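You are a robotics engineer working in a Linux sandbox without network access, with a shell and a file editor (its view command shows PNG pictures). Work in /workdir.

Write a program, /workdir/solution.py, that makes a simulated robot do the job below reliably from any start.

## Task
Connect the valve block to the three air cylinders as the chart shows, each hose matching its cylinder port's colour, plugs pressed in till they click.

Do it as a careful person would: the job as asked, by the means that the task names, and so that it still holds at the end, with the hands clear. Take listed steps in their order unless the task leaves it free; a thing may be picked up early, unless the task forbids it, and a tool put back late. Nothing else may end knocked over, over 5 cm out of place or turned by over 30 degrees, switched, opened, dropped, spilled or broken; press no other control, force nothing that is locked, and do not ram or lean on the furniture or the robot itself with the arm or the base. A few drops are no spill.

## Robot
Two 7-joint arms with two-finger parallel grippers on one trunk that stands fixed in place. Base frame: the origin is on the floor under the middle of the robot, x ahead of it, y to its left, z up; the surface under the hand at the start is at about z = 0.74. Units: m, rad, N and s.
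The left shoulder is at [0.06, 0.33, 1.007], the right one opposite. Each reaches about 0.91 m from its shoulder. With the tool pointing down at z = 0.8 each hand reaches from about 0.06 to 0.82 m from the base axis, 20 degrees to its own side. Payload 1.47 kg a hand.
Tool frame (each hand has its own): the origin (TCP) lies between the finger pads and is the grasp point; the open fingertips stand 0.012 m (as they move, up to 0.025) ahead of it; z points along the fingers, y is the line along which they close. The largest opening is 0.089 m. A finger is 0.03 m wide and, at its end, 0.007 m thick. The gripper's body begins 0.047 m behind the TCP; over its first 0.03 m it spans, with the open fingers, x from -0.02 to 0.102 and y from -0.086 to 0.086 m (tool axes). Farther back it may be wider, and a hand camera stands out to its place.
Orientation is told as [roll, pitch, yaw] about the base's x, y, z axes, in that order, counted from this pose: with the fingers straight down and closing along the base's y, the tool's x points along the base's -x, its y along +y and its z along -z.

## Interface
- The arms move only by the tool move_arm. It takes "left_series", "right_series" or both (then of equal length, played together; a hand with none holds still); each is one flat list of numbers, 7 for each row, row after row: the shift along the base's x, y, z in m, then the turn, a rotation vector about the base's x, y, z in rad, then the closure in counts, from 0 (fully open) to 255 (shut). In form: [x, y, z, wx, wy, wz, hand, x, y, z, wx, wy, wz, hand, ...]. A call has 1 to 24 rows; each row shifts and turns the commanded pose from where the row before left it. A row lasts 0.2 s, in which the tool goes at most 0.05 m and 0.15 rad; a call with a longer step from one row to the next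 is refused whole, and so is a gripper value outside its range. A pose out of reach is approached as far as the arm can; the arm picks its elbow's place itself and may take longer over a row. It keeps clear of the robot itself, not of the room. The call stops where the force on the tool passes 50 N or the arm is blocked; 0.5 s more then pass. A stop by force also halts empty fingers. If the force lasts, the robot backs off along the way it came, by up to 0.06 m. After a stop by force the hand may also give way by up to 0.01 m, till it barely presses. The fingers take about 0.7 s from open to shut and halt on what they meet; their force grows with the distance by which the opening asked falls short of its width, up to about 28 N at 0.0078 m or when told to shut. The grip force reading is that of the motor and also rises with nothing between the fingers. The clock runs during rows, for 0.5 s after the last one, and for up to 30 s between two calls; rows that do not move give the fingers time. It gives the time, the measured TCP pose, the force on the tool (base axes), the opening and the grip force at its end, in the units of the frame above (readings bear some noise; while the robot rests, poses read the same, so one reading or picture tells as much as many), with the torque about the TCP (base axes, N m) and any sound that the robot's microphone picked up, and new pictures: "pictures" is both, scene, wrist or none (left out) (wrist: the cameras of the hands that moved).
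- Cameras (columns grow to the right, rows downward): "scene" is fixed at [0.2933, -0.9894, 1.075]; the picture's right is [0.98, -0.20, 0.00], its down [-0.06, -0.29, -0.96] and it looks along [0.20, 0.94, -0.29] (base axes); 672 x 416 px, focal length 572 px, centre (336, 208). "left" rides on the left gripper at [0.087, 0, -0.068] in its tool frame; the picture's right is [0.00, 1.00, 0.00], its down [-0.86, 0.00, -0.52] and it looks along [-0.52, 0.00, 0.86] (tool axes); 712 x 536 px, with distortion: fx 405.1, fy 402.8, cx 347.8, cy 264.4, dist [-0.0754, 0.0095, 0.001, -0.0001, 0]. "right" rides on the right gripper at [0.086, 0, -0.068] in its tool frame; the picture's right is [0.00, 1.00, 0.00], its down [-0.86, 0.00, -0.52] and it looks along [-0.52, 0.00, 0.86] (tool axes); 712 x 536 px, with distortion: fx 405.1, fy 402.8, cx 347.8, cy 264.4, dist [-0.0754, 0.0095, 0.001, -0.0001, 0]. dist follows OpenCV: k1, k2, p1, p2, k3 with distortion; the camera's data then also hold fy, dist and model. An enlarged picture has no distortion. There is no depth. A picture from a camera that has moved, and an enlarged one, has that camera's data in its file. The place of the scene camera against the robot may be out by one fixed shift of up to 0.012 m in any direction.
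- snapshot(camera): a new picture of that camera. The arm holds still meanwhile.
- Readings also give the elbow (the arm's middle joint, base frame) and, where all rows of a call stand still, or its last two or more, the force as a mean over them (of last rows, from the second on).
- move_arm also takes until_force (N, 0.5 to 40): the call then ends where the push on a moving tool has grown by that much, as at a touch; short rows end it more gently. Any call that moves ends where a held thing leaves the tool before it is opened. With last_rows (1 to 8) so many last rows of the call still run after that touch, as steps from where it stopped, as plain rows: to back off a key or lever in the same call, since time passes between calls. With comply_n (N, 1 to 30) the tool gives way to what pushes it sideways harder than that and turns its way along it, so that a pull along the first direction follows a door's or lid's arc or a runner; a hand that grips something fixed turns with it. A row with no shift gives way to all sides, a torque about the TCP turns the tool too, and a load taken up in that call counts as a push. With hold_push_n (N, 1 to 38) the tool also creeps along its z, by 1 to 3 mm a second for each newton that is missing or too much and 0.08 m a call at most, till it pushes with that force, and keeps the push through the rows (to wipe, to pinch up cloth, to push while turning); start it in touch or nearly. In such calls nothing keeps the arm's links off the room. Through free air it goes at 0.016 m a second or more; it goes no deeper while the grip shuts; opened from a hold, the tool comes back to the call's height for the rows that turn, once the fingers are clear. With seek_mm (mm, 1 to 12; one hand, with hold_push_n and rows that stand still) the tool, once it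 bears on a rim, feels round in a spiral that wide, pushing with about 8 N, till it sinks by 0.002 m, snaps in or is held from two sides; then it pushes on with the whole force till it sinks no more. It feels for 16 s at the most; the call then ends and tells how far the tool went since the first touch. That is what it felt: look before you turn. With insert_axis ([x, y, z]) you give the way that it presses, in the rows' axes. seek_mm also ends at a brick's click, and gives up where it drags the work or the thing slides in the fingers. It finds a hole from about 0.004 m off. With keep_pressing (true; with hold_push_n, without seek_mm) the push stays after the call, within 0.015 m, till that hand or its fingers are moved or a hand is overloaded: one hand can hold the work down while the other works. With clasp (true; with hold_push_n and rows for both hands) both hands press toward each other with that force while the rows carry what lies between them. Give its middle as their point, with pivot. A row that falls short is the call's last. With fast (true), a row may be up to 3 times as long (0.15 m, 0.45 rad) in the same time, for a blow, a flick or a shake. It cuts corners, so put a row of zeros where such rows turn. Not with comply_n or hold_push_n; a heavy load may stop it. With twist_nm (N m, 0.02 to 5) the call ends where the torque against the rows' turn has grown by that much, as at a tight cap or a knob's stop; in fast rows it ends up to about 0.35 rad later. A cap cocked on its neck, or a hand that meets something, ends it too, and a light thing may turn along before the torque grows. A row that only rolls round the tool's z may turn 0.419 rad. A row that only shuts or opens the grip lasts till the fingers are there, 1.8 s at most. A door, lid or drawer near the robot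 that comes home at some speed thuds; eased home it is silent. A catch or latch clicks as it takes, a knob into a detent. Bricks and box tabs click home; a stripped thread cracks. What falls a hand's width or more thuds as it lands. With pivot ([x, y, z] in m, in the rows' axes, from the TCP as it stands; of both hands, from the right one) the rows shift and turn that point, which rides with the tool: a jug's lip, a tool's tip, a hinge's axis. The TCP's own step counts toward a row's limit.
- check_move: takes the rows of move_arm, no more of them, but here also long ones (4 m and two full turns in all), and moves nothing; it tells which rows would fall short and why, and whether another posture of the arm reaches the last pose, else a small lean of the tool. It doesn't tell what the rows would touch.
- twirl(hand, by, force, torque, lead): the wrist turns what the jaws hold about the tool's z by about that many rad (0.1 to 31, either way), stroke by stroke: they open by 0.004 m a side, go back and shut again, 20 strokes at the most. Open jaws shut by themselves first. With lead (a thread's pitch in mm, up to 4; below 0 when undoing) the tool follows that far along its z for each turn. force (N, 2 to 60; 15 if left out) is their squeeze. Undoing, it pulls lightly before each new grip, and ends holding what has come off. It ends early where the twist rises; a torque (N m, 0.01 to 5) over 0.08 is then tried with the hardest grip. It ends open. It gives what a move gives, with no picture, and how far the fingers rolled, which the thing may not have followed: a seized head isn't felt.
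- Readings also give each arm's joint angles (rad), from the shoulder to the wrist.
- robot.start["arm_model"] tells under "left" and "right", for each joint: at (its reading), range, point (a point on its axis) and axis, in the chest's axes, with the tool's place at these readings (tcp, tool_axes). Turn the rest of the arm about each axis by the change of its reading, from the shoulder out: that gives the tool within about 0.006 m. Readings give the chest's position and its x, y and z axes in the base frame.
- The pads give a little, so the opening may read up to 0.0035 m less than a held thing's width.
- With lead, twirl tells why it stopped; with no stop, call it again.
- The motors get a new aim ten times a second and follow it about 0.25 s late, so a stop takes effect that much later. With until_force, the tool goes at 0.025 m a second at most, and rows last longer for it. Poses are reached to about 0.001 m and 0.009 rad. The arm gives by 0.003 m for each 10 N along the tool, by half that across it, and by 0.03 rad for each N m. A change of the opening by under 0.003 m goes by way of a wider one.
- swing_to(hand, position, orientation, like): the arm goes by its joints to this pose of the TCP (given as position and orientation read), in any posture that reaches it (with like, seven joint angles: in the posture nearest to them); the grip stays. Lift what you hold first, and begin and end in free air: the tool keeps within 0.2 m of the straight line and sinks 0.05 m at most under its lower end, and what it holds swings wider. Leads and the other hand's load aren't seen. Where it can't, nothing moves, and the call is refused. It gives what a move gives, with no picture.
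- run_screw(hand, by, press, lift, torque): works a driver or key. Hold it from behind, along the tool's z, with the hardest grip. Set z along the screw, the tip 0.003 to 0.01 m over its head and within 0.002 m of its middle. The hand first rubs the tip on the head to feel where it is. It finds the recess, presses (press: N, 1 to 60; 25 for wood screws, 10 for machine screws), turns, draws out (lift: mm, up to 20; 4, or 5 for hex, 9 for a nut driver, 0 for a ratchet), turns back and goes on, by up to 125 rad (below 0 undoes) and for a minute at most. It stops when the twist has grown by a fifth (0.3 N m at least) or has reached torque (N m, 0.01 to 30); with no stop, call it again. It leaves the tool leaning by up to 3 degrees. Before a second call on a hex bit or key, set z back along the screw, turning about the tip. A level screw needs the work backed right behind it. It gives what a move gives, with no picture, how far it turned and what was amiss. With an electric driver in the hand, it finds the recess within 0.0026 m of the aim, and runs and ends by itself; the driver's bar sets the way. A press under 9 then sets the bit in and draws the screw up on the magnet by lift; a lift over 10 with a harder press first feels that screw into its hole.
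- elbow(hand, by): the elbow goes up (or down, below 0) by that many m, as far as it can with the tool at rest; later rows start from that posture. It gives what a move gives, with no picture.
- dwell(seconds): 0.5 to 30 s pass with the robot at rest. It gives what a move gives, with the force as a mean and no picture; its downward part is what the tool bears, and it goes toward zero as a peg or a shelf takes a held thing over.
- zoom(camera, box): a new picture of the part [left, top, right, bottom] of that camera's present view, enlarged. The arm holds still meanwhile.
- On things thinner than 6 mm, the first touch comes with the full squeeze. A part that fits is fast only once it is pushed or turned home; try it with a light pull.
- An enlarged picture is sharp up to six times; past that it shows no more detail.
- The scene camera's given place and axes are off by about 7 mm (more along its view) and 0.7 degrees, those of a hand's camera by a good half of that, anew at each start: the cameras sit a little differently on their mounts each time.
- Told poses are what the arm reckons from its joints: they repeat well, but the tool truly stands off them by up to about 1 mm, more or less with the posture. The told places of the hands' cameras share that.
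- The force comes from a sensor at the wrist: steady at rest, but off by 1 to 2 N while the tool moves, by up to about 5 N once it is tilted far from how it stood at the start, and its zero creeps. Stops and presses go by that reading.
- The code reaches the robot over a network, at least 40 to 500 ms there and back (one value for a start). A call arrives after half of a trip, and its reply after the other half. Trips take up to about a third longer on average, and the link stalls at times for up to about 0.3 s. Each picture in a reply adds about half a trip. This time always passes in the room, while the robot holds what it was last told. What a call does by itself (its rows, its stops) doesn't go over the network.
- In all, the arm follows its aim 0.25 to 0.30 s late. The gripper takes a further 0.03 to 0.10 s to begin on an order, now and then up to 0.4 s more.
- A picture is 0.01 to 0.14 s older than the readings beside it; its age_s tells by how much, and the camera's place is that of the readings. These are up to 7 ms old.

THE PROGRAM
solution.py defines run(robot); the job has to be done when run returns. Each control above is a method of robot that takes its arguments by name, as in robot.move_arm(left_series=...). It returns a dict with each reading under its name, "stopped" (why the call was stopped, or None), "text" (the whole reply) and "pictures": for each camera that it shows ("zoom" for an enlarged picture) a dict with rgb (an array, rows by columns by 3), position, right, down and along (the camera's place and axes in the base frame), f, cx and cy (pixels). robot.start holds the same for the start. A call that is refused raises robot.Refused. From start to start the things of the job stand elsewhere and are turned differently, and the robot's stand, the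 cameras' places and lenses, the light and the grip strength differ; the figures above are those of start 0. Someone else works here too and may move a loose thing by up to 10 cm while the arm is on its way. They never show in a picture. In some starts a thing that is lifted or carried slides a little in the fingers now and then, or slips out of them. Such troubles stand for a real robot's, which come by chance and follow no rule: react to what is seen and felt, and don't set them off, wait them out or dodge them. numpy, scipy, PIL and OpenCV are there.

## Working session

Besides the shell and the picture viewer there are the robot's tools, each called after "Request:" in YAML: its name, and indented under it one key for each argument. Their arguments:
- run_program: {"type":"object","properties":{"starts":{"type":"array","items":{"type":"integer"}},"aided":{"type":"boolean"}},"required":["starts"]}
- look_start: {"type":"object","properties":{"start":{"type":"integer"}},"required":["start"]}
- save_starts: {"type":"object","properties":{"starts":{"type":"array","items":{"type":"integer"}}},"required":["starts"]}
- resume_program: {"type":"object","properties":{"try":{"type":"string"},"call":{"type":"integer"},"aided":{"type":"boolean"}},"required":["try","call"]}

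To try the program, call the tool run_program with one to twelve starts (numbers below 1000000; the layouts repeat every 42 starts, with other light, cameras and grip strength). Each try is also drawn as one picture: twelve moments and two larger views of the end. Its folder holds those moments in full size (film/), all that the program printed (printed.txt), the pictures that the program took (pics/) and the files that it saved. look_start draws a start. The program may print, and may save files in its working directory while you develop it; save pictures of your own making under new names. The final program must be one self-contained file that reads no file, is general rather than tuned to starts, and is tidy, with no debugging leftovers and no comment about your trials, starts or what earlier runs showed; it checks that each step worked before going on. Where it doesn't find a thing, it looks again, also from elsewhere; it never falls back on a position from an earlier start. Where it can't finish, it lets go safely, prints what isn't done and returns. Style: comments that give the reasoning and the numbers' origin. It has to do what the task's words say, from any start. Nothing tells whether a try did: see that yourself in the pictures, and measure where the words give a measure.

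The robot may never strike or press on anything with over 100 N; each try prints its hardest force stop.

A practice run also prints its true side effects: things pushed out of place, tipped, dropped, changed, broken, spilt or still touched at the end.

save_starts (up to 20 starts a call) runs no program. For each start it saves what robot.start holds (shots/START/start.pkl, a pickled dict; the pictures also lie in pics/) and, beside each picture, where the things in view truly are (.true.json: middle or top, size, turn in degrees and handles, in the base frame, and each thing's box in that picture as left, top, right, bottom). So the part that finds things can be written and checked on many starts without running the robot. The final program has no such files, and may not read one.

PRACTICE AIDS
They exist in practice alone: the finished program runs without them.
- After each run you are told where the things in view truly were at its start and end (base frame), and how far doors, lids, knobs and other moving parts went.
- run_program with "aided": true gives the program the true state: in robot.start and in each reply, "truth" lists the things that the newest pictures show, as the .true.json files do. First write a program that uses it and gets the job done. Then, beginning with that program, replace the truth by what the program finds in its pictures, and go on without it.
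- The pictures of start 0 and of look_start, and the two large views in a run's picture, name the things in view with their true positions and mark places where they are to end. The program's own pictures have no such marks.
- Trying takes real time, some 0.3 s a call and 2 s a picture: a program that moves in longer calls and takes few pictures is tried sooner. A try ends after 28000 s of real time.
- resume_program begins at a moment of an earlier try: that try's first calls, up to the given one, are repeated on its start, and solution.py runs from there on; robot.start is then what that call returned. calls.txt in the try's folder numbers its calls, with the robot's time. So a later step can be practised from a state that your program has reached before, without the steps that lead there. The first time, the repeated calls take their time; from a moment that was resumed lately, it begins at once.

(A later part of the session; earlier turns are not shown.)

View /workdir/view/a.png

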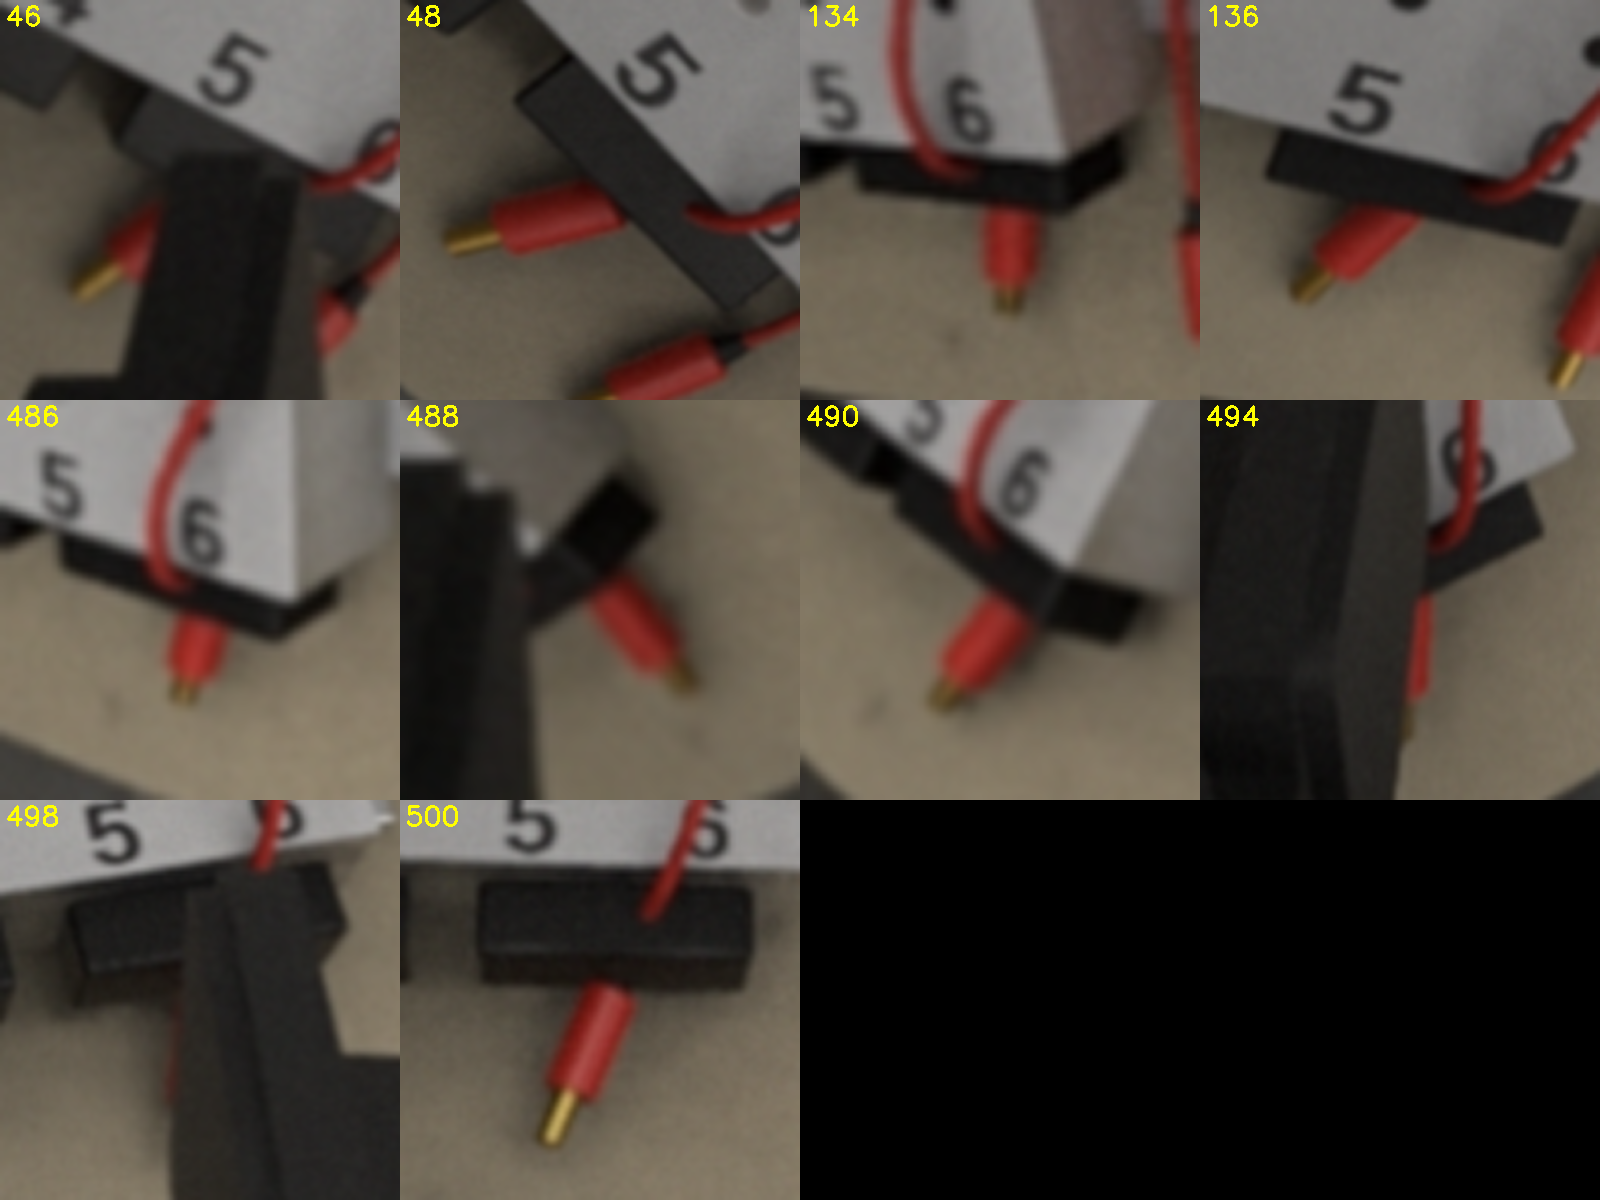

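```bash
cd /workdir/dev; ls; wc -l p/*.py; cat mk.sh; ls /workdir | head -50
```

```text
a1.txt
a2.txt
ba.py
cam.py
core.py
core_v022.py
e1.py
e2.py
e3.py
e4.py
e5.py
e6.py
e7.py
exp_head.py
fake.py
geo.py
gr.py
kin.py
kin2.py
lg.sh
lib0.py
log.py
m.py
mk.sh
mont.py
off.py
off_old.py
p
p_old
p_v017
p_v022
p_v023
p_v023b
p_v027
pp.py
reach.py
rs.py
sm.sh
sw.py
t1.py
t10.py
t11.py
t12.py
t13.py
t14.py
t15.py
t16.py
t17.py
t18.py
t19.py
t2.py
t20.py
t21.py
t22.py
t23.py
t24.py
t25.py
t26.py
t27.py
t28.py
t29.py
t3.py
t30.py
t31.py
t32.py
t33.py
t34.py
t35.py
t36.py
t4.py
t5.py
t6.py
t7.py
t8.py
t9.py
top.py
w0.pkl
w1.pkl
watch.pkl
x1.py
x2.py
x3.py
    72 p/a_head.py
   131 p/b_view.py
   138 p/c_room.py
   340 p/d_arm.py
   189 p/e_survey.py
   316 p/f_plugs.py
   161 p/g_plan.py
   615 p/h_job.py
  1962 total
#!/bin/bash
# mk.sh [LIMIT]: development build with logging
cd /workdir/dev; cat p/[a-h]_*.py > core.py; (cat core.py; echo; echo "LIMIT=${1:-70}"; cat log.py) > ../solution.py; python3 -m pyflakes core.py 2>/dev/null; python3 -c "import ast;ast.parse(open('/workdir/solution.py').read())"; wc -l core.py
dev
pics
runs
shots
solution.py
start0
view
```

```bash
cd /workdir/dev; cat p/h_job.py
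```

```text
# ---------------------------------------------------------------- the job

class Job:
    """Looks, takes the one step that is due, and looks again, till the chart is met."""

    def __init__(self, robot):
        link, self.room = Link(robot), Room()
        left, right = Arm(link, self.room, "left"), Arm(link, self.room, "right")
        left.other, right.other = right, left
        self.arms = {"blue": left, "red": right}    # each takes the hoses that lie on its side
        self.wanted = []                    # the chart's hoses as (colour, first port, second port)
        self.seated = {}                    # the colour of the plug that has clicked into a port
        self.hoses = {colour: [] for colour in COLOURS}
        self.views = {}                     # of each colour whose hoses were not touched since
        self.cleared = 0                    # how often a hose was lifted off the fixture
        self.fumbles = 0                    # how many grips on a plug have failed in a row
        self.tries = collections.Counter()  # for each port, the steps spent on bringing a plug

    # ------------------------------------------------------------ the survey

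    def first_sight(self, sights, read):
        """Try each (eye, target) with either hand till the picture can be read."""
        for (eye, target), arm, azimuth in itertools.product(sights, self.arms.values(), (0, 25, -25)):
            pose = Camera.pose(np.array(eye), np.array(target), azimuth)
            try:
                arm.other.park()
                joints = arm.free_posture(pose)
                if joints is not None:
                    arm.travel(joints)
                    view = arm.picture()
                    return view, read(view)
            except Trouble:
                continue
        raise Trouble("the valve block or the chart was not found")

    def survey(self):
        """Find the fixture and the chart, calibrate both cameras on the ports, read the chart."""
        room = self.room
        room.clear()
        for arm in self.arms.values():
            arm.grip(OPENING)
        _, place = self.first_sight([((x, y, 1.22), (x + 0.08, y, PORT_Z))
                                     for y in (0.05, 0.2, -0.1) for x in (0.52, 0.42)], find_fixture)
        room.add_fixture(*place)
        room.add_box((0.27, -2, 0), (2, 2, 1.02))       # the chart stands somewhere in here
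        chart_view, chart = self.first_sight(
            [(room.place(x, y, 1.15), room.place(0.36, y, 0.87))
             for x in (0.0, 0.06) for y in (0.08, -0.08, 0.24)], Chart)
        self.furnish(place, chart)
        ports, views = np.array(list(room.ports.values())), []
        for arm in self.arms.values():
            # Near and far views tell a camera's shift from its turn.
            arm.other.park()
            views += arm.tour(arm.viewpoints(ports, 5, (0.2, 0.27), 50)
                              + arm.viewpoints(ports, 3, (0.38, 0.48)))
        place = calibrate(views, place)
        chart_view.aim()
        chart = Chart(chart_view)
        self.furnish(place, chart)
        order = chart.cylinder_order(views, room)
        lines = [(colour, valve, order[cylinder]) for colour, valve, cylinder in chart.hoses]
        # Each arm serves the ports that are farthest from it first, while the way is still free.
        # Of a hose's two ports the nearer comes first, so that its other plug stays on the table.
        lines.sort(key=lambda line: (self.arms[line[0]].side * PORTS[line[0], line[2]][1],
                                     COLOURS.index(line[0])))
        self.wanted = [(colour, *sorted([("valve", valve), (colour, cylinder)],
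                                        key=lambda key: -self.arms[colour].side * PORTS[key][1]))
                       for colour, valve, cylinder in lines]

    def furnish(self, place, chart):
        self.room.clear()
        self.room.add_fixture(*place)
        self.room.add_chart(chart.corner, chart.axes, chart.WIDTH, chart.HEIGHT)

    # ------------------------------------------------------------ looking at the hoses

    def all_hoses(self):
        return [hose for colour in COLOURS for hose in self.hoses[colour]]

    def hose_at(self, key):
        return next((hose for hose in self.hoses[self.seated[key]] if key in hose.ports), None)

    def field(self, side):
        """Points over that side of the table and in the space where connected hoses arch."""
        table = itertools.product(np.linspace(-.13, .33, 8), side * np.linspace(.04, .53, 9), [.75])
        arches = itertools.product((-.02, .08, .18), (-.12, 0, .12), (.81, .88, .95))
        points = np.array([self.room.place(*point) for point in (*table, *arches)])
        return points[self.room.gaps(points) > 0.005]

    def look(self, colour):
        """Find the hoses of that colour, with more views for as long as something is unclear."""
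        arm = self.arms[colour]
        arm.other.park()
        known = [hose.course[::6] for hose in self.hoses[colour]]
        views = arm.tour(arm.viewpoints(np.concatenate([self.field(arm.side)] + known), 6, (.38, .52)))
        earlier = self.hoses[colour]
        for attempt in range(3):
            self.note_empty_ports(views)
            seated = self.standing_plugs(colour)
            loose = find_plugs(views, self.room, colour, seated)[:7 - len(seated)]
            hoses = find_hoses(views, self.room, seated + loose,
                               lambda first, second: self.expected(first, second, earlier))
            unclear = [hose for hose in hoses if len(hose.plugs) < 2 or (hose.ports and hose.margin < 8)]
            pressing = len(hoses) < 3 or any(hose.ports for hose in unclear)
            if attempt == 2 or not (pressing or (unclear and attempt == 0)):
                break
            if len(hoses) < 3:
                arm = arm if attempt == 0 else arm.other
                arm.other.park()
                views += arm.tour(arm.viewpoints(self.field(arm.side), 4, (0.4, 0.55)))
            else:
                points = np.concatenate([self.whereabouts(hose) for hose in unclear])
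                middle = (points.min(0) + points.max(0)) / 2
                views += arm.tour(arm.viewpoints(points, 3, (0.28, 0.45), 35),
                                  middle, norm(points - middle).max() + 0.02)
        self.hoses[colour], self.views[colour] = hoses, views
        # The same views show how the connected hoses of the other colour stand by now.
        other = OPPOSITE[colour]
        if other not in self.views:
            arches = find_hoses(views, self.room, self.standing_plugs(other),
                                lambda first, second: self.expected(first, second, []))
            self.hoses[other] = arches + [hose for hose in self.hoses[other] if not hose.ports]
        self.note_obstacles()

    def whereabouts(self, hose):
        """Points along a hose and, if a plug is missing, round where its course ends."""
        around = hose.course[-1] + np.random.default_rng(0).normal(0, 0.03, (40, 3))
        around = around[self.room.gaps(around) > 0.003] if len(hose.plugs) < 2 else around[:0]
        return np.concatenate([hose.course[::5], around[:15]])

    def standing_plugs(self, colour):
        return [standing(self.room, colour, key) for key in self.seated if self.seated[key] == colour]

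    def note_empty_ports(self, views):
        """A plug has come out again if it is not seen while the port's hole is."""
        for key, colour in list(self.seated.items()):
            if rise_in_port(views, self.room, colour, key)[1] > 1.5 and sum(
                    np.isfinite(port_pixel(view, key[0], self.room.ports[key])[0]) for view in views) > 1:
                del self.seated[key]

    def note_obstacles(self):
        points = np.concatenate([np.zeros((0, 3))] + [hose.course[::2] for hose in self.all_hoses()])
        self.room.hoses = points[points[:, 2] > PORT_Z + 0.015]
        self.room.posts = np.reshape([self.room.ports[key] + BARREL_L * Z for key in self.seated],
                                     (-1, 3))

    def expected(self, first, second, earlier):
        """What speaks for two plugs sharing a hose apart from the pictures, in units of cost."""
        if first.port or second.port:
            return 12 * any({first.port, second.port} == set(line[1:]) for line in self.wanted)
        for hose in earlier:
            if sum(norm(plug.tip - old.tip) < 0.006 for plug in (first, second) for old in hose.plugs) == 2:
                return min(hose.margin, 12)
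        # A hose that has not been used lies in a U with its plugs side by side.
        apart = first.middle() - second.middle()
        return 6 * (first.way @ second.way > 0.98 and abs(norm(apart) - 0.047) < 0.006
                    and abs(apart @ first.way) < 0.008)

    def obstacles(self, hose=None, plug=None, point=None):
        """The plugs and the hoses as spheres, less what is to be gripped: the plug, and its
        hose round the point. Without a point, all that is loose of that hose is left out."""
        solid = [p.spheres() for colour in COLOURS for p in self.standing_plugs(colour)]
        soft = [NO_SPHERES]
        for other in self.all_hoses():
            if other is not hose or point is not None:
                solid += [p.spheres() for p in other.plugs if p is not plug and not p.port]
                spheres = other.spheres()
                soft.append(spheres[norm(spheres[:, :3] - point) > 0.04] if other is hose else spheres)
        return np.concatenate([NO_SPHERES] + solid), np.concatenate(soft)

    # ------------------------------------------------------------ deciding

    def missing(self):
        """The chart's hoses that are not in yet, or whose two plugs are not of one hose."""
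        def crossed(first, second):
            hose = self.hose_at(first) if self.seated[first] in self.views else None
            return hose and second not in hose.ports and len(hose.plugs) == 2 and hose.margin > 8

        return [(colour, first, second) for colour, first, second in self.wanted
                if first not in self.seated or second not in self.seated or crossed(first, second)]

    def step(self):
        """Do the next thing; True once all is done and has been seen to be so."""
        if not self.wanted:
            return self.survey()
        missing = self.missing()
        for colour in COLOURS:
            due = not missing or colour == missing[0][0] or not self.hoses[colour]
            if due and colour not in self.views:
                return self.look(colour)
        if not missing:
            return self.check_seats()
        colour, first, second = missing[0]
        for hose in self.all_hoses():
            if not hose.ports and self.cleared < 6 and self.lies_on_fixture(hose):
                if hose.colour not in self.views:
                    return self.look(hose.colour)
                self.cleared += 1
                return self.shift(hose, hose.plugs[0], HOSE_L / 2)
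        if first in self.seated and second in self.seated:
            return self.pull_out(second)
        if second in self.seated:
            first, second = second, first
        if first in self.seated:
            hose = self.hose_at(first)
            if len(hose.ports) == 2:
                return self.pull_out(next(key for key in hose.ports if key != first))
            if len(hose.plugs) < 2 or self.tries[second] >= 5:
                del self.tries[second]      # the free end is not to be had: begin this hose anew
                return self.pull_out(first, again=True)
            return self.connect([(hose, next(plug for plug in hose.plugs if not plug.port))], second)
        ends = [(hose, plug) for hose in self.hoses[colour] if not hose.ports for plug in hose.plugs]
        if not ends:
            del self.views[colour]
            raise Trouble(f"no loose {colour} hose was found")
        return self.connect(ends, first)

    def lies_on_fixture(self, hose):
        ports = np.array(list(self.room.ports.values()))
        points = np.concatenate([hose.course] + [plug.spheres()[:, :3] for plug in hose.plugs])
        return norm(points[points[:, 2] > PORT_Z - 0.004][:, None] - ports).min(initial=9) < 0.03

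    def connect(self, ends, key):
        """Bring the best of these ends (hose, plug) into the port, or else to a better place."""
        colour, side = ends[0][0].colour, self.arms[ends[0][0].colour].side

        def awkward(end):
            # A hose on top of it would be carried off, and those nearer the fixture be swept up.
            hose, plug = end
            return (4 * sum(hose.lies_under(other) for other in self.all_hoses())
                    + 8 * side * self.room.local(plug.tip)[1] + 3 * (len(hose.plugs) < 2)
                    + 6 * side * self.room.local(hose.course)[:, 1].mean())

        options = []
        self.tries[key] += 1
        for arm, extra in ((self.arms[colour], 0), (self.arms[colour].other, 2.5)):
            # A grip's angle is as good as the best way into the port that it leaves.
            ways = {angle: entry[0] for angle in ANGLES for entry in
                    entries(arm, in_hand(colour, angle), key, *self.obstacles(ends[0][0]))[:1]}
            angles = {angle: (angle - ANGLES[0]) / 20 + 1.5 * (cost - min(ways.values()))
                      for angle, cost in ways.items()}
            for hose, plug in ends:
                found = grips(arm, plug, angles, BEHIND, BITES, *self.obstacles(hose, plug, plug.at(.04)))
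                options += [(awkward((hose, plug)) + extra + cost, arm, hose, plug, pose, joints)
                            for cost, pose, joints in found[:3]]
            if options:
                break
        best = min(ends, key=awkward)
        # A little chance keeps a grip that fails from being tried again and again.
        option = min(options, key=lambda option: option[0] + arm.chance.uniform(0, 0.2), default=None)
        if option is None or option[0] > awkward(best) + 2 + self.tries[key] or self.fumbles >= 2:
            self.fumbles = 0
            return self.shift(*best, 0.012)
        _, arm, hose, plug, pose, joints = option
        self.fumbles += 1
        held = self.take_plug(arm, plug, pose, joints)
        self.fumbles = 0
        self.deliver(arm, hose, held, key)

    # ------------------------------------------------------------ handling

    def take_plug(self, arm, plug, pose, joints):
        """Grip and lift a loose plug, after a last look; gives it in the tool frame."""
        views = self.views.pop(plug.colour)
        arm.other.park()
        arm.travel(joints)
        near = arm.close_up(plug.middle(), 0.04)
        fresh = fit_plug(views + [near] * 3, plug, sinking(self.room), 0.001, 0.05)
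        if plug_misfit([near], plug.colour, fresh.tip[None], fresh.way[None])[0, 0] > 1.6:
            raise Trouble("the plug is no longer where it was")
        fresh = levelled(fresh)
< truncated lines 274-334 >
            raise

    def forget(self, hose):
        """A hose in the hand is no longer where it was seen."""
        self.views.pop(hose.colour, None)
        self.hoses[hose.colour] = [other for other in self.hoses[hose.colour] if other is not hose]
        self.note_obstacles()

    def press_in(self, arm, held, key, azimuth):
        """From the outer point: hover over the port, have the other hand's camera measure the
        plug, press till it clicks, let go. The hand ends at the outer point in any case."""
        port, outer, usual, depth = self.room.ports[key], arm.pose(), held, 0
        try:
            for offset in SEARCH:
                held = self.hover(arm, held, key, azimuth)
                if not -0.002 < depth < HOLDING:    # a hose may have lain under pin or barrel
                    self.sweep(arm, held, port, azimuth)
                aim = port + about(Z, azimuth) @ offset + 0.0015 * Z
                arm.slide(*upright(held, aim, azimuth), step=0.01)
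                clicked, depth = self.press(arm, held)
                astray = norm((held.carried(arm.pose()).tip - port)[:2])
                if not clicked and depth > HOLDING and astray < 0.004:
                    # The port holds the plug by now, so the fingers can take it anew.
                    held = usual
                    arm.grip(OPENING)
                    arm.slide(*upright(held, port - min(depth, LATCH) * Z, azimuth), until_force=6)
                    arm.grip(0)
                    clicked, depth = self.press(arm, held)
                if clicked:
                    self.seated[key], self.tries[key] = held.colour, 0
                    return self.let_go(arm)
                arm.slide(arm.pose()[0] + (depth + HOVER) * Z, step=0.01)
            raise Trouble("the plug did not click in")
        finally:
            self.note_obstacles()
            self.withdraw(arm, outer)

    def hover(self, arm, held, key, azimuth):
        """Stand the plug over its port; gives it in the tool frame as it is measured there."""
        port = self.room.ports[key]
        for _ in range(4):
            pose = upright(held, port + HOVER * Z, azimuth)
            arm.slide(*pose, until_force=6)
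            if norm(arm.pose()[0] - pose[0]) > 0.005 or not arm.holds():
                raise Trouble("the plug did not get over its port")
            before, held = held, self.measure(arm, held)
            position, axes = upright(held, port - LATCH * Z, azimuth)
            if (self.room.gaps(position + OUTLINE @ axes.T).min() < -0.002
                    or not entries(arm, held, key, *self.obstacles(), [azimuth], LATCH)):
                break
            if norm(held.tip - before.tip) < 0.004 and held.way @ before.way > np.cos(0.1):
                return held                 # else measure again after the large correction
        raise Trouble("the plug has slid too far in the fingers")

    def sweep(self, arm, held, port, azimuth):
        """Push hoses away from the port with the pin, in a spiral just over the surface."""
        angles = np.linspace(0, 4 * np.pi, 25)
        spiral = 0.009 * np.minimum(angles / 6, 1) * np.exp(1j * angles)
        arm.slide(*upright(held, port + 0.002 * Z, azimuth), until_force=3)
        arm.rows([(step.real, step.imag, 0, 0, 0, 0) for step in np.diff(spiral)], until_force=5)

    def press(self, arm, held):
        """Push the plug down a row at a time; gives whether it clicked and how deep its pin is.

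        The arm gives about 1 mm for each N here. A pin that meets the chamfer slides in under
        5 N if the hand yields sideways, and the latch takes about 12 N."""
        start, rest, force, clicked = arm.pose()[0], arm.force(), np.zeros(3), False
        for _ in range(20):
            reply = arm.rows([(*0.0006 * force[:2], -0.003, 0, 0, 0)])
            clicked |= bool(re.search(r"heard:.*(snap|click)", reply["text"]))
            force, depth = arm.force() - rest, PORT_Z - held.carried(arm.pose()).tip[2]
            if (force[2] > (5 if clicked else 7 if depth < 0.0035 else 22) or depth > PIN_L + 0.006
                    or norm((arm.pose()[0] - start)[:2]) > 0.006):
                break
        arm.rows([(*0.0006 * force[:2], 0.0006 * force[2], 0, 0, 0)])       # take the load off
        return clicked, depth

    def withdraw(self, arm, outer):
        """Back to the outer pose and, with empty fingers, farther out from among the hoses."""
        arm.slide(*outer, until_force=6)
        farther = outer[0] - 0.06 * outer[1][:, 2], outer[1]
        joints = None if arm.holds() else arm.solve(farther, arm.joints())
        if joints is not None and arm.gaps(*arm.shapes(joints))[0] > 0.02:
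            arm.slide(*farther, until_force=6)

    def let_go(self, arm):
        """Open, and draw back along the fingers till they are clear of the plug."""
        arm.grip(OPENING)
        position, axes = arm.pose()
        arm.slide(position - 0.035 * axes[:, 2])

    def measure(self, arm, held):
        """The held plug as the other hand's camera shows it from the side, in the tool frame."""
        pose, watcher, fits = arm.pose(), arm.other, []
        guess, across = held.carried(pose), pose[1][:, 1]

        def penalty(tips, ways):            # the pads keep the barrel in their middle plane
            off = (tips - Plug.MIDDLE * ways - pose[0]) @ across
            return 0.04 * ((off / 0.0007) ** 2 + (ways @ across / 0.03) ** 2
                           + (norm(tips - guess.tip) / 0.01) ** 2 + (norm(ways - guess.way) / 0.2) ** 2)

        pin, blockers = guess.at(np.array([0, 0.008, 0.016])), np.concatenate(self.obstacles())
        blockers[:, 3] += 0.004
        for attempt in range(4):
            views = []
            if attempt:
                views = watcher.tour(watcher.viewpoints(pin, 1, (0.22, 0.48), 10,
                                                        1e3 * np.outer(across, across), blockers),
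                                     pin[2], 0.04)
            elif Camera.shows(watcher.pose(), pin).all() and norm(watcher.pose()[0] - pin[0]) < 0.42:
                views = [watcher.close_up(pin[2], 0.04)]
            for view in views:
                if abs(view.axes[:, 2] @ across) > 0.4:
                    plug = fit_plug([view.overlook(OPPOSITE[held.colour])], guess, penalty, 0.004, 0.2, 20)
                    fits.append(plug)
                    if plug.misfit < 1.4 and (view.inside("brass", plug.at(np.array([.002, .005]))) > 0.001).all():
                        return centred(plug.seen_from(pose))
                # Something hides the pin, so the next line of sight has to be another.
                blockers = np.vstack([blockers, (*pin[1] + 0.1 * unit(view.position - pin[1]), 0.025)])
        plug = min(fits, key=lambda plug: plug.misfit, default=guess)
        if plug.misfit > 1.6 or not arm.holds():
            raise Trouble("the plug is not where the fingers should hold it")
        return centred(plug.seen_from(pose))

    def shift(self, hose, plug, distance):
        """Take plug or hose, about that far from the barrel's face and in whatever way there is
        room for, and lay that end where it is easy to grip."""
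        colour, options = hose.colour, []
        course = np.concatenate([plug.at(PIN_L + STEP * np.arange(6)), hose.course_from(plug)])
        del self.views[colour]
        # Where a port holds the other end, only the last third can be lifted clear and carried.
        last = min(6 + int(HOSE_L / 3 / STEP) if hose.ports else 99, len(course) - 3)
        for arm in (self.arms[colour], self.arms[colour].other):
            for index in sorted([2, 4, *range(9, last, 2)], key=lambda k: abs(k * STEP - distance)):
                way = unit(course[index - 2] - course[index + 2])
                piece = Plug(colour, course[index] + (PIN_L + 0.015) * way, way)
                taken, bites = (plug, BITES + (0.002,)) if index < 6 else (None, HOSE_BITES)
                found = grips(arm, piece, {90: 0, 70: 1, 110: 1}, 0, bites, *self.obstacles(hose, taken, course[index]))
                extra = 10 * abs(index * STEP - distance) + (taken is None) + arm.chance.uniform(0, 0.5)
                options += [(cost + extra, arm, index, pose, joints) for cost, pose, joints in found[:1]]
                if sum(option[0] < 3 for option in options) == 5:
                    break
            if options:
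                break
        else:
            if hose.ports:
                return self.pull_out(hose.ports[0], again=True)
            raise Trouble(f"a {colour} hose cannot be reached")
        _, arm, index, (position, axes), joints = min(options, key=lambda option: option[0])
        arm.other.park()
        arm.travel(joints)
        if arm.close_up(course[index], 0.04).inside(colour, course[index]) < -0.004:
            raise Trouble("the hose is no longer where it was")
        # The hose is so thin that the fingertips have to go right down to the table.
        if course[index][2] < TABLE + 0.005:
            position[2] += TABLE - 0.001 - (position + OUTLINE @ axes.T)[:, 2].min()
        self.close_on(arm, position, axes)
        held = Plug(colour, plug.tip, plug.tip - course[index]).seen_from(arm.pose())
        self.forget(hose)
        lifted = arm.pose()[0] + norm(held.tip) * Z
        if arm.slide(lifted, until_force=6)["stopped"]:
            arm.slide(position, axes, until_force=6)
            arm.grip(OPENING)
            raise Trouble("the hose is caught somewhere")
        self.lay_down(arm, held, self.anchor(hose))

    def lay_down(self, arm, held, anchor):
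        """Lay the held end on a free part of the table, trailing out what hangs from the hand."""
        reach, refusals = norm(held.tip), 0
        for goal in resting_places(self.arms[held.colour], held.colour, reach, anchor,
                                   np.concatenate(self.obstacles())):
            position, axes = level(held, goal)
            above = position + max(reach - 0.06, 0) * goal.way + (reach + 0.02) * Z, axes
            joints = arm.free_posture(above, brushing=True)
            if (joints is None or arm.solve((position, axes), joints) is None
                    or self.room.gaps(position + OUTLINE @ axes.T).min() < 0.001):
                continue
            try:
                self.carry(arm, held, anchor, joints)
            except Refusal:
                refusals += 1
                if refusals < 4:
                    continue
                raise
            arm.slide(position, axes, until_force=6)
            arm.grip(OPENING)
            arm.slide(arm.pose()[0] + 0.05 * Z)
            return
        raise Trouble("there is no place to lay the hose down")

    def seize(self, key, rise=0.0):
        """Grip the plug that stands in the port, coming as the hand leaves after pressing one in.

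        Gives the arm, the plug in its tool frame and the outer pose."""
        colour = self.seated[key]
        solid, soft = self.obstacles()
        solid = solid[norm((solid[:, :3] - self.room.ports[key])[:, :2]) > 0.001]
        for angle, arm in itertools.product(ANGLES, (self.arms[colour], self.arms[colour].other)):
            held = in_hand(colour, angle)
            for _, azimuth, joints in entries(arm, held, key, solid, soft)[:1]:
                self.views.pop(colour, None)
                arm.other.park()
                arm.travel(joints)
                outer = arm.pose()
                position, axes = upright(held, standing(self.room, colour, key, rise).tip, azimuth)
                arm.slide(position - 0.035 * axes[:, 2], axes, until_force=6)
                arm.slide(position, axes, until_force=6)
                if norm(arm.pose()[0] - position) > 0.004:
                    arm.slide(*outer, until_force=6)
                    raise Trouble("the fingers did not get round the plug")
                arm.grip(0)
                return arm, held, outer
        raise Trouble("a plug in its port cannot be reached")

    def pull_out(self, key, again=False):
        """Take a plug out of its port and lay it down, or draw its hose out and put it in again."""
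        hose = self.hose_at(key)
        arm, held, outer = self.seize(key)
        arm.slide(arm.pose()[0] + (PIN_L + HOVER) * Z, step=0.005, until_force=25)
        del self.seated[key]
        self.forget(hose)
        self.withdraw(arm, outer)
        if again:
            self.deliver(arm, hose, held, key)
        else:
            self.lay_down(arm, held, self.anchor(hose))

    def check_seats(self):
        """Look closely at every plug, and press again the first that stands proud of its port."""
        views = []
        for arm in self.arms.values():
            arm.other.park()
            plugs = np.array([self.room.ports[key] + Z * BARREL_L / 2 for key in self.seated
                              if arm.side * PORTS[key][1] >= 0])
            views += arm.tour(arm.viewpoints(plugs, 3, (0.28, 0.45), 20), plugs.mean(0), 0.11)
        for key, colour in self.seated.items():
            rise, misfit = rise_in_port(views, self.room, colour, key)
            if rise > 0.0016 and misfit < 1.5:
                arm, held, outer = self.seize(key, rise)
                self.press(arm, held)
                self.let_go(arm)
                self.withdraw(arm, outer)
                return False
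        self.note_empty_ports(views)
        if len(self.seated) < len(PORTS):
            self.views.clear()
        return len(self.seated) == len(PORTS)

    def come_clear(self):
        """Let go of whatever is held, low over the table beside the fixture, and raise the hands."""
        for arm in self.arms.values():
            if arm.holds():
                x, y, z = self.room.local(arm.pose()[0])
                if abs(y) < 0.2:
                    arm.slide(self.room.place(min(x, 0.05), 0.22 * arm.side, max(z, 0.86)), until_force=4)
                arm.slide(arm.pose()[0] * (1, 1, 0) + TABLE * Z, until_force=4)
            if arm.closure == 255:
                arm.grip(OPENING)
            position, axes = arm.pose()
            if self.room.gaps(position + OUTLINE @ axes.T).min() < 0.025:
                arm.slide(position + 0.04 * Z, until_force=10)


def run(robot):
    job, last_trouble = Job(robot), None
    # Without mishaps the job takes about 30 steps: a look before each of the twelve plugs.
    for _ in range(120):
        try:
            job.come_clear()
            if job.step():
                break
        except Trouble as trouble:
            last_trouble = trouble
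    else:
        left = [f"{colour} hose from {first} to {second}" for colour, first, second in job.missing()]
        print("Not done:", "; ".join(left) or "checking the job", f"({last_trouble})")
    for action in (job.come_clear, *(arm.park for arm in job.arms.values())):
        try:
            action()
        except Trouble as trouble:
            print("A hand may not be clear:", trouble)
```

```bash
cd /workdir/dev; sed -n 268,336p p/h_job.py; cat p/a_head.py
```

```text
        arm.travel(joints)
        near = arm.close_up(plug.middle(), 0.04)
        fresh = fit_plug(views + [near] * 3, plug, sinking(self.room), 0.001, 0.05)
        if plug_misfit([near], plug.colour, fresh.tip[None], fresh.way[None])[0, 0] > 1.6:
            raise Trouble("the plug is no longer where it was")
        fresh = levelled(fresh)
        spin = turn(np.cross(plug.way, fresh.way))
        position, axes = fresh.middle() + spin @ (pose[0] - plug.middle()), spin @ pose[1]
        position[2] += max(0.001 - self.room.gaps(position + OUTLINE @ axes.T).min(), 0)
        self.close_on(arm, position, axes)
        if abs(arm.width() - 2 * BARREL_R) > 0.003:
            arm.grip(OPENING)
            raise Trouble("the fingers did not close on the barrel")
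        held = fresh.seen_from(arm.pose())
        arm.slide(arm.pose()[0] + 0.05 * Z, until_force=8)
        return centred(held)

    def close_on(self, arm, position, axes):
        arm.slide(position + 0.02 * Z, axes)
        arm.slide(position, axes, step=0.005, until_force=7)
        if norm(arm.pose()[0] - position) > 0.004:
            raise Trouble("the fingers met something on their way down")
        arm.grip(0)

    def carry(self, arm, held, anchor, joints):
        """Bring the hand with a held end to that posture.

        A hose that a port holds has to stay within its reach. A loose one is first drawn up over
        the middle of its side of the table. That frees it from its neighbours and sets its other
        plug down away from the table's edge and from the piston rods, under which it would jam.
        The hand comes down again before it nears the fixture, so as not to drag that plug along."""
        def wish(position, axes):
            tip, tail = (position + axes @ held.at(behind) for behind in (0, 0.08))
            cost = 100 * np.maximum(0.05 - self.room.gaps(tip), 0)
            cost += 400 * np.maximum(0.03 - norm(tip[:, None] - self.room.posts).min(1, initial=9), 0)
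            if anchor is not None:
                cost += 600 * np.maximum(norm(tail - anchor - 0.07 * Z) - 0.26, 0)
            return cost

        side, via = self.arms[held.colour].side, []
        if anchor is None:
            via.append(self.room.place(arm.chance.uniform(0.08, 0.12), 0.3 * side, 1.1))
            if side * self.room.local(arm.forward(joints)[0][0])[1] < 0.16:
                via.append(self.room.place(0.0, 0.24 * side, 0.89))
        if arm.holds():
            arm.travel(joints, via, wish)
        if not arm.holds():
            raise Trouble("the hose slipped out of the fingers")

    def anchor(self, hose):
        """The place of the port that holds the other end of a hose in the hand, if any."""
        return next((self.room.ports[key] for key in hose.ports if key in self.seated), None)

    def deliver(self, arm, hose, held, key):
        """Press the held plug into the port; if that fails, lay it down for a new grip."""
        self.forget(hose)
        try:
            found = entries(arm, held, key, *self.obstacles())
            if not found:
                raise Trouble("there is no way into the port with this grip")
            _, azimuth, joints = found[0]
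            self.carry(arm, held, self.anchor(hose), joints)
            self.press_in(arm, held, key, azimuth)
        except Trouble:
            if arm.holds():
                arm.other.park()
                self.lay_down(arm, held, self.anchor(hose))
            raise

"""Connect the valve block to the three air cylinders as the chart shows."""
import collections
import itertools
import re

import cv2
import numpy as np
from scipy import ndimage
from scipy.optimize import least_squares
from scipy.spatial.transform import Rotation

X, Y, Z = np.eye(3)
DOWN = np.diag([-1.0, 1.0, -1.0])   # the tool's axes at orientation [0, 0, 0]
COLOURS, OPPOSITE = ("red", "blue"), {"red": "blue", "blue": "red"}
NO_SPHERES = np.zeros((0, 4))       # spheres are rows of middle and radius

# Sizes in m, measured by triangulation in the hand cameras' pictures.
TABLE = 0.74                        # from the task
PORT_Z = TABLE + 0.040              # the tops of the valve block and of the cylinders
HOLE_R, RING_R = 0.004, 0.01375     # a port's hole, the coloured ring round a cylinder's port
PIN_R, PIN_L = 0.0035, 0.014        # a plug, from its tip backward: brass pin,
BARREL_R, BARREL_L = 0.007, 0.028   # coloured barrel
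SLEEVE_L = 0.008                    # and black sleeve
HOSE_R, HOSE_L = 0.00225, 0.40       # the hose between two sleeves

# The ports in the fixture's frame: origin in the middle of the valve block's row of holes,
# x toward the cylinders, y to the left. Valve ports and cylinders are counted from the left.
PORTS = {("valve", k): (0.0, 0.105 - 0.042 * k) for k in range(6)}
PORTS.update({(colour, k): (x, 0.095 - 0.095 * k)
              for colour, x in (("blue", 0.092), ("red", 0.172)) for k in range(3)})


class Trouble(Exception):
    """A step did not work; the caller looks again and tries anew."""


class Refusal(Trouble):
    """A move was not made because there is no way for it."""


def unit(v):
    v = np.asarray(v, float)
    return v / np.maximum(np.linalg.norm(v, axis=-1, keepdims=True), 1e-12)


def norm(v):
    return np.linalg.norm(v, axis=-1)


def turn(vector):
    """The rotation matrix of a rotation vector."""
    return cv2.Rodrigues(np.asarray(vector, float))[0]


def about(axis, degrees):
    return turn(np.asarray(axis, float) * np.radians(degrees))


def turn_between(first, second):
    """The rotation vector that turns the first set of axes into the second."""
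    return Rotation.from_matrix(second @ first.T).as_rotvec()


def leaning(azimuth, lean):
    """Tool axes: fingers leaning from straight down toward the azimuth, camera on that side."""
    return about(Z, azimuth) @ about(Y, -lean) @ about(Z, 180) @ DOWN


def corrected(pose, screws, zeros):
    """Where a pose on an arm's last link truly is if the joints' zeros are off by that much."""
    spin, shift = (zeros @ screws).reshape(2, 3)
    return pose[0] + np.cross(spin, pose[0]) + shift, turn(spin) @ pose[1]
```

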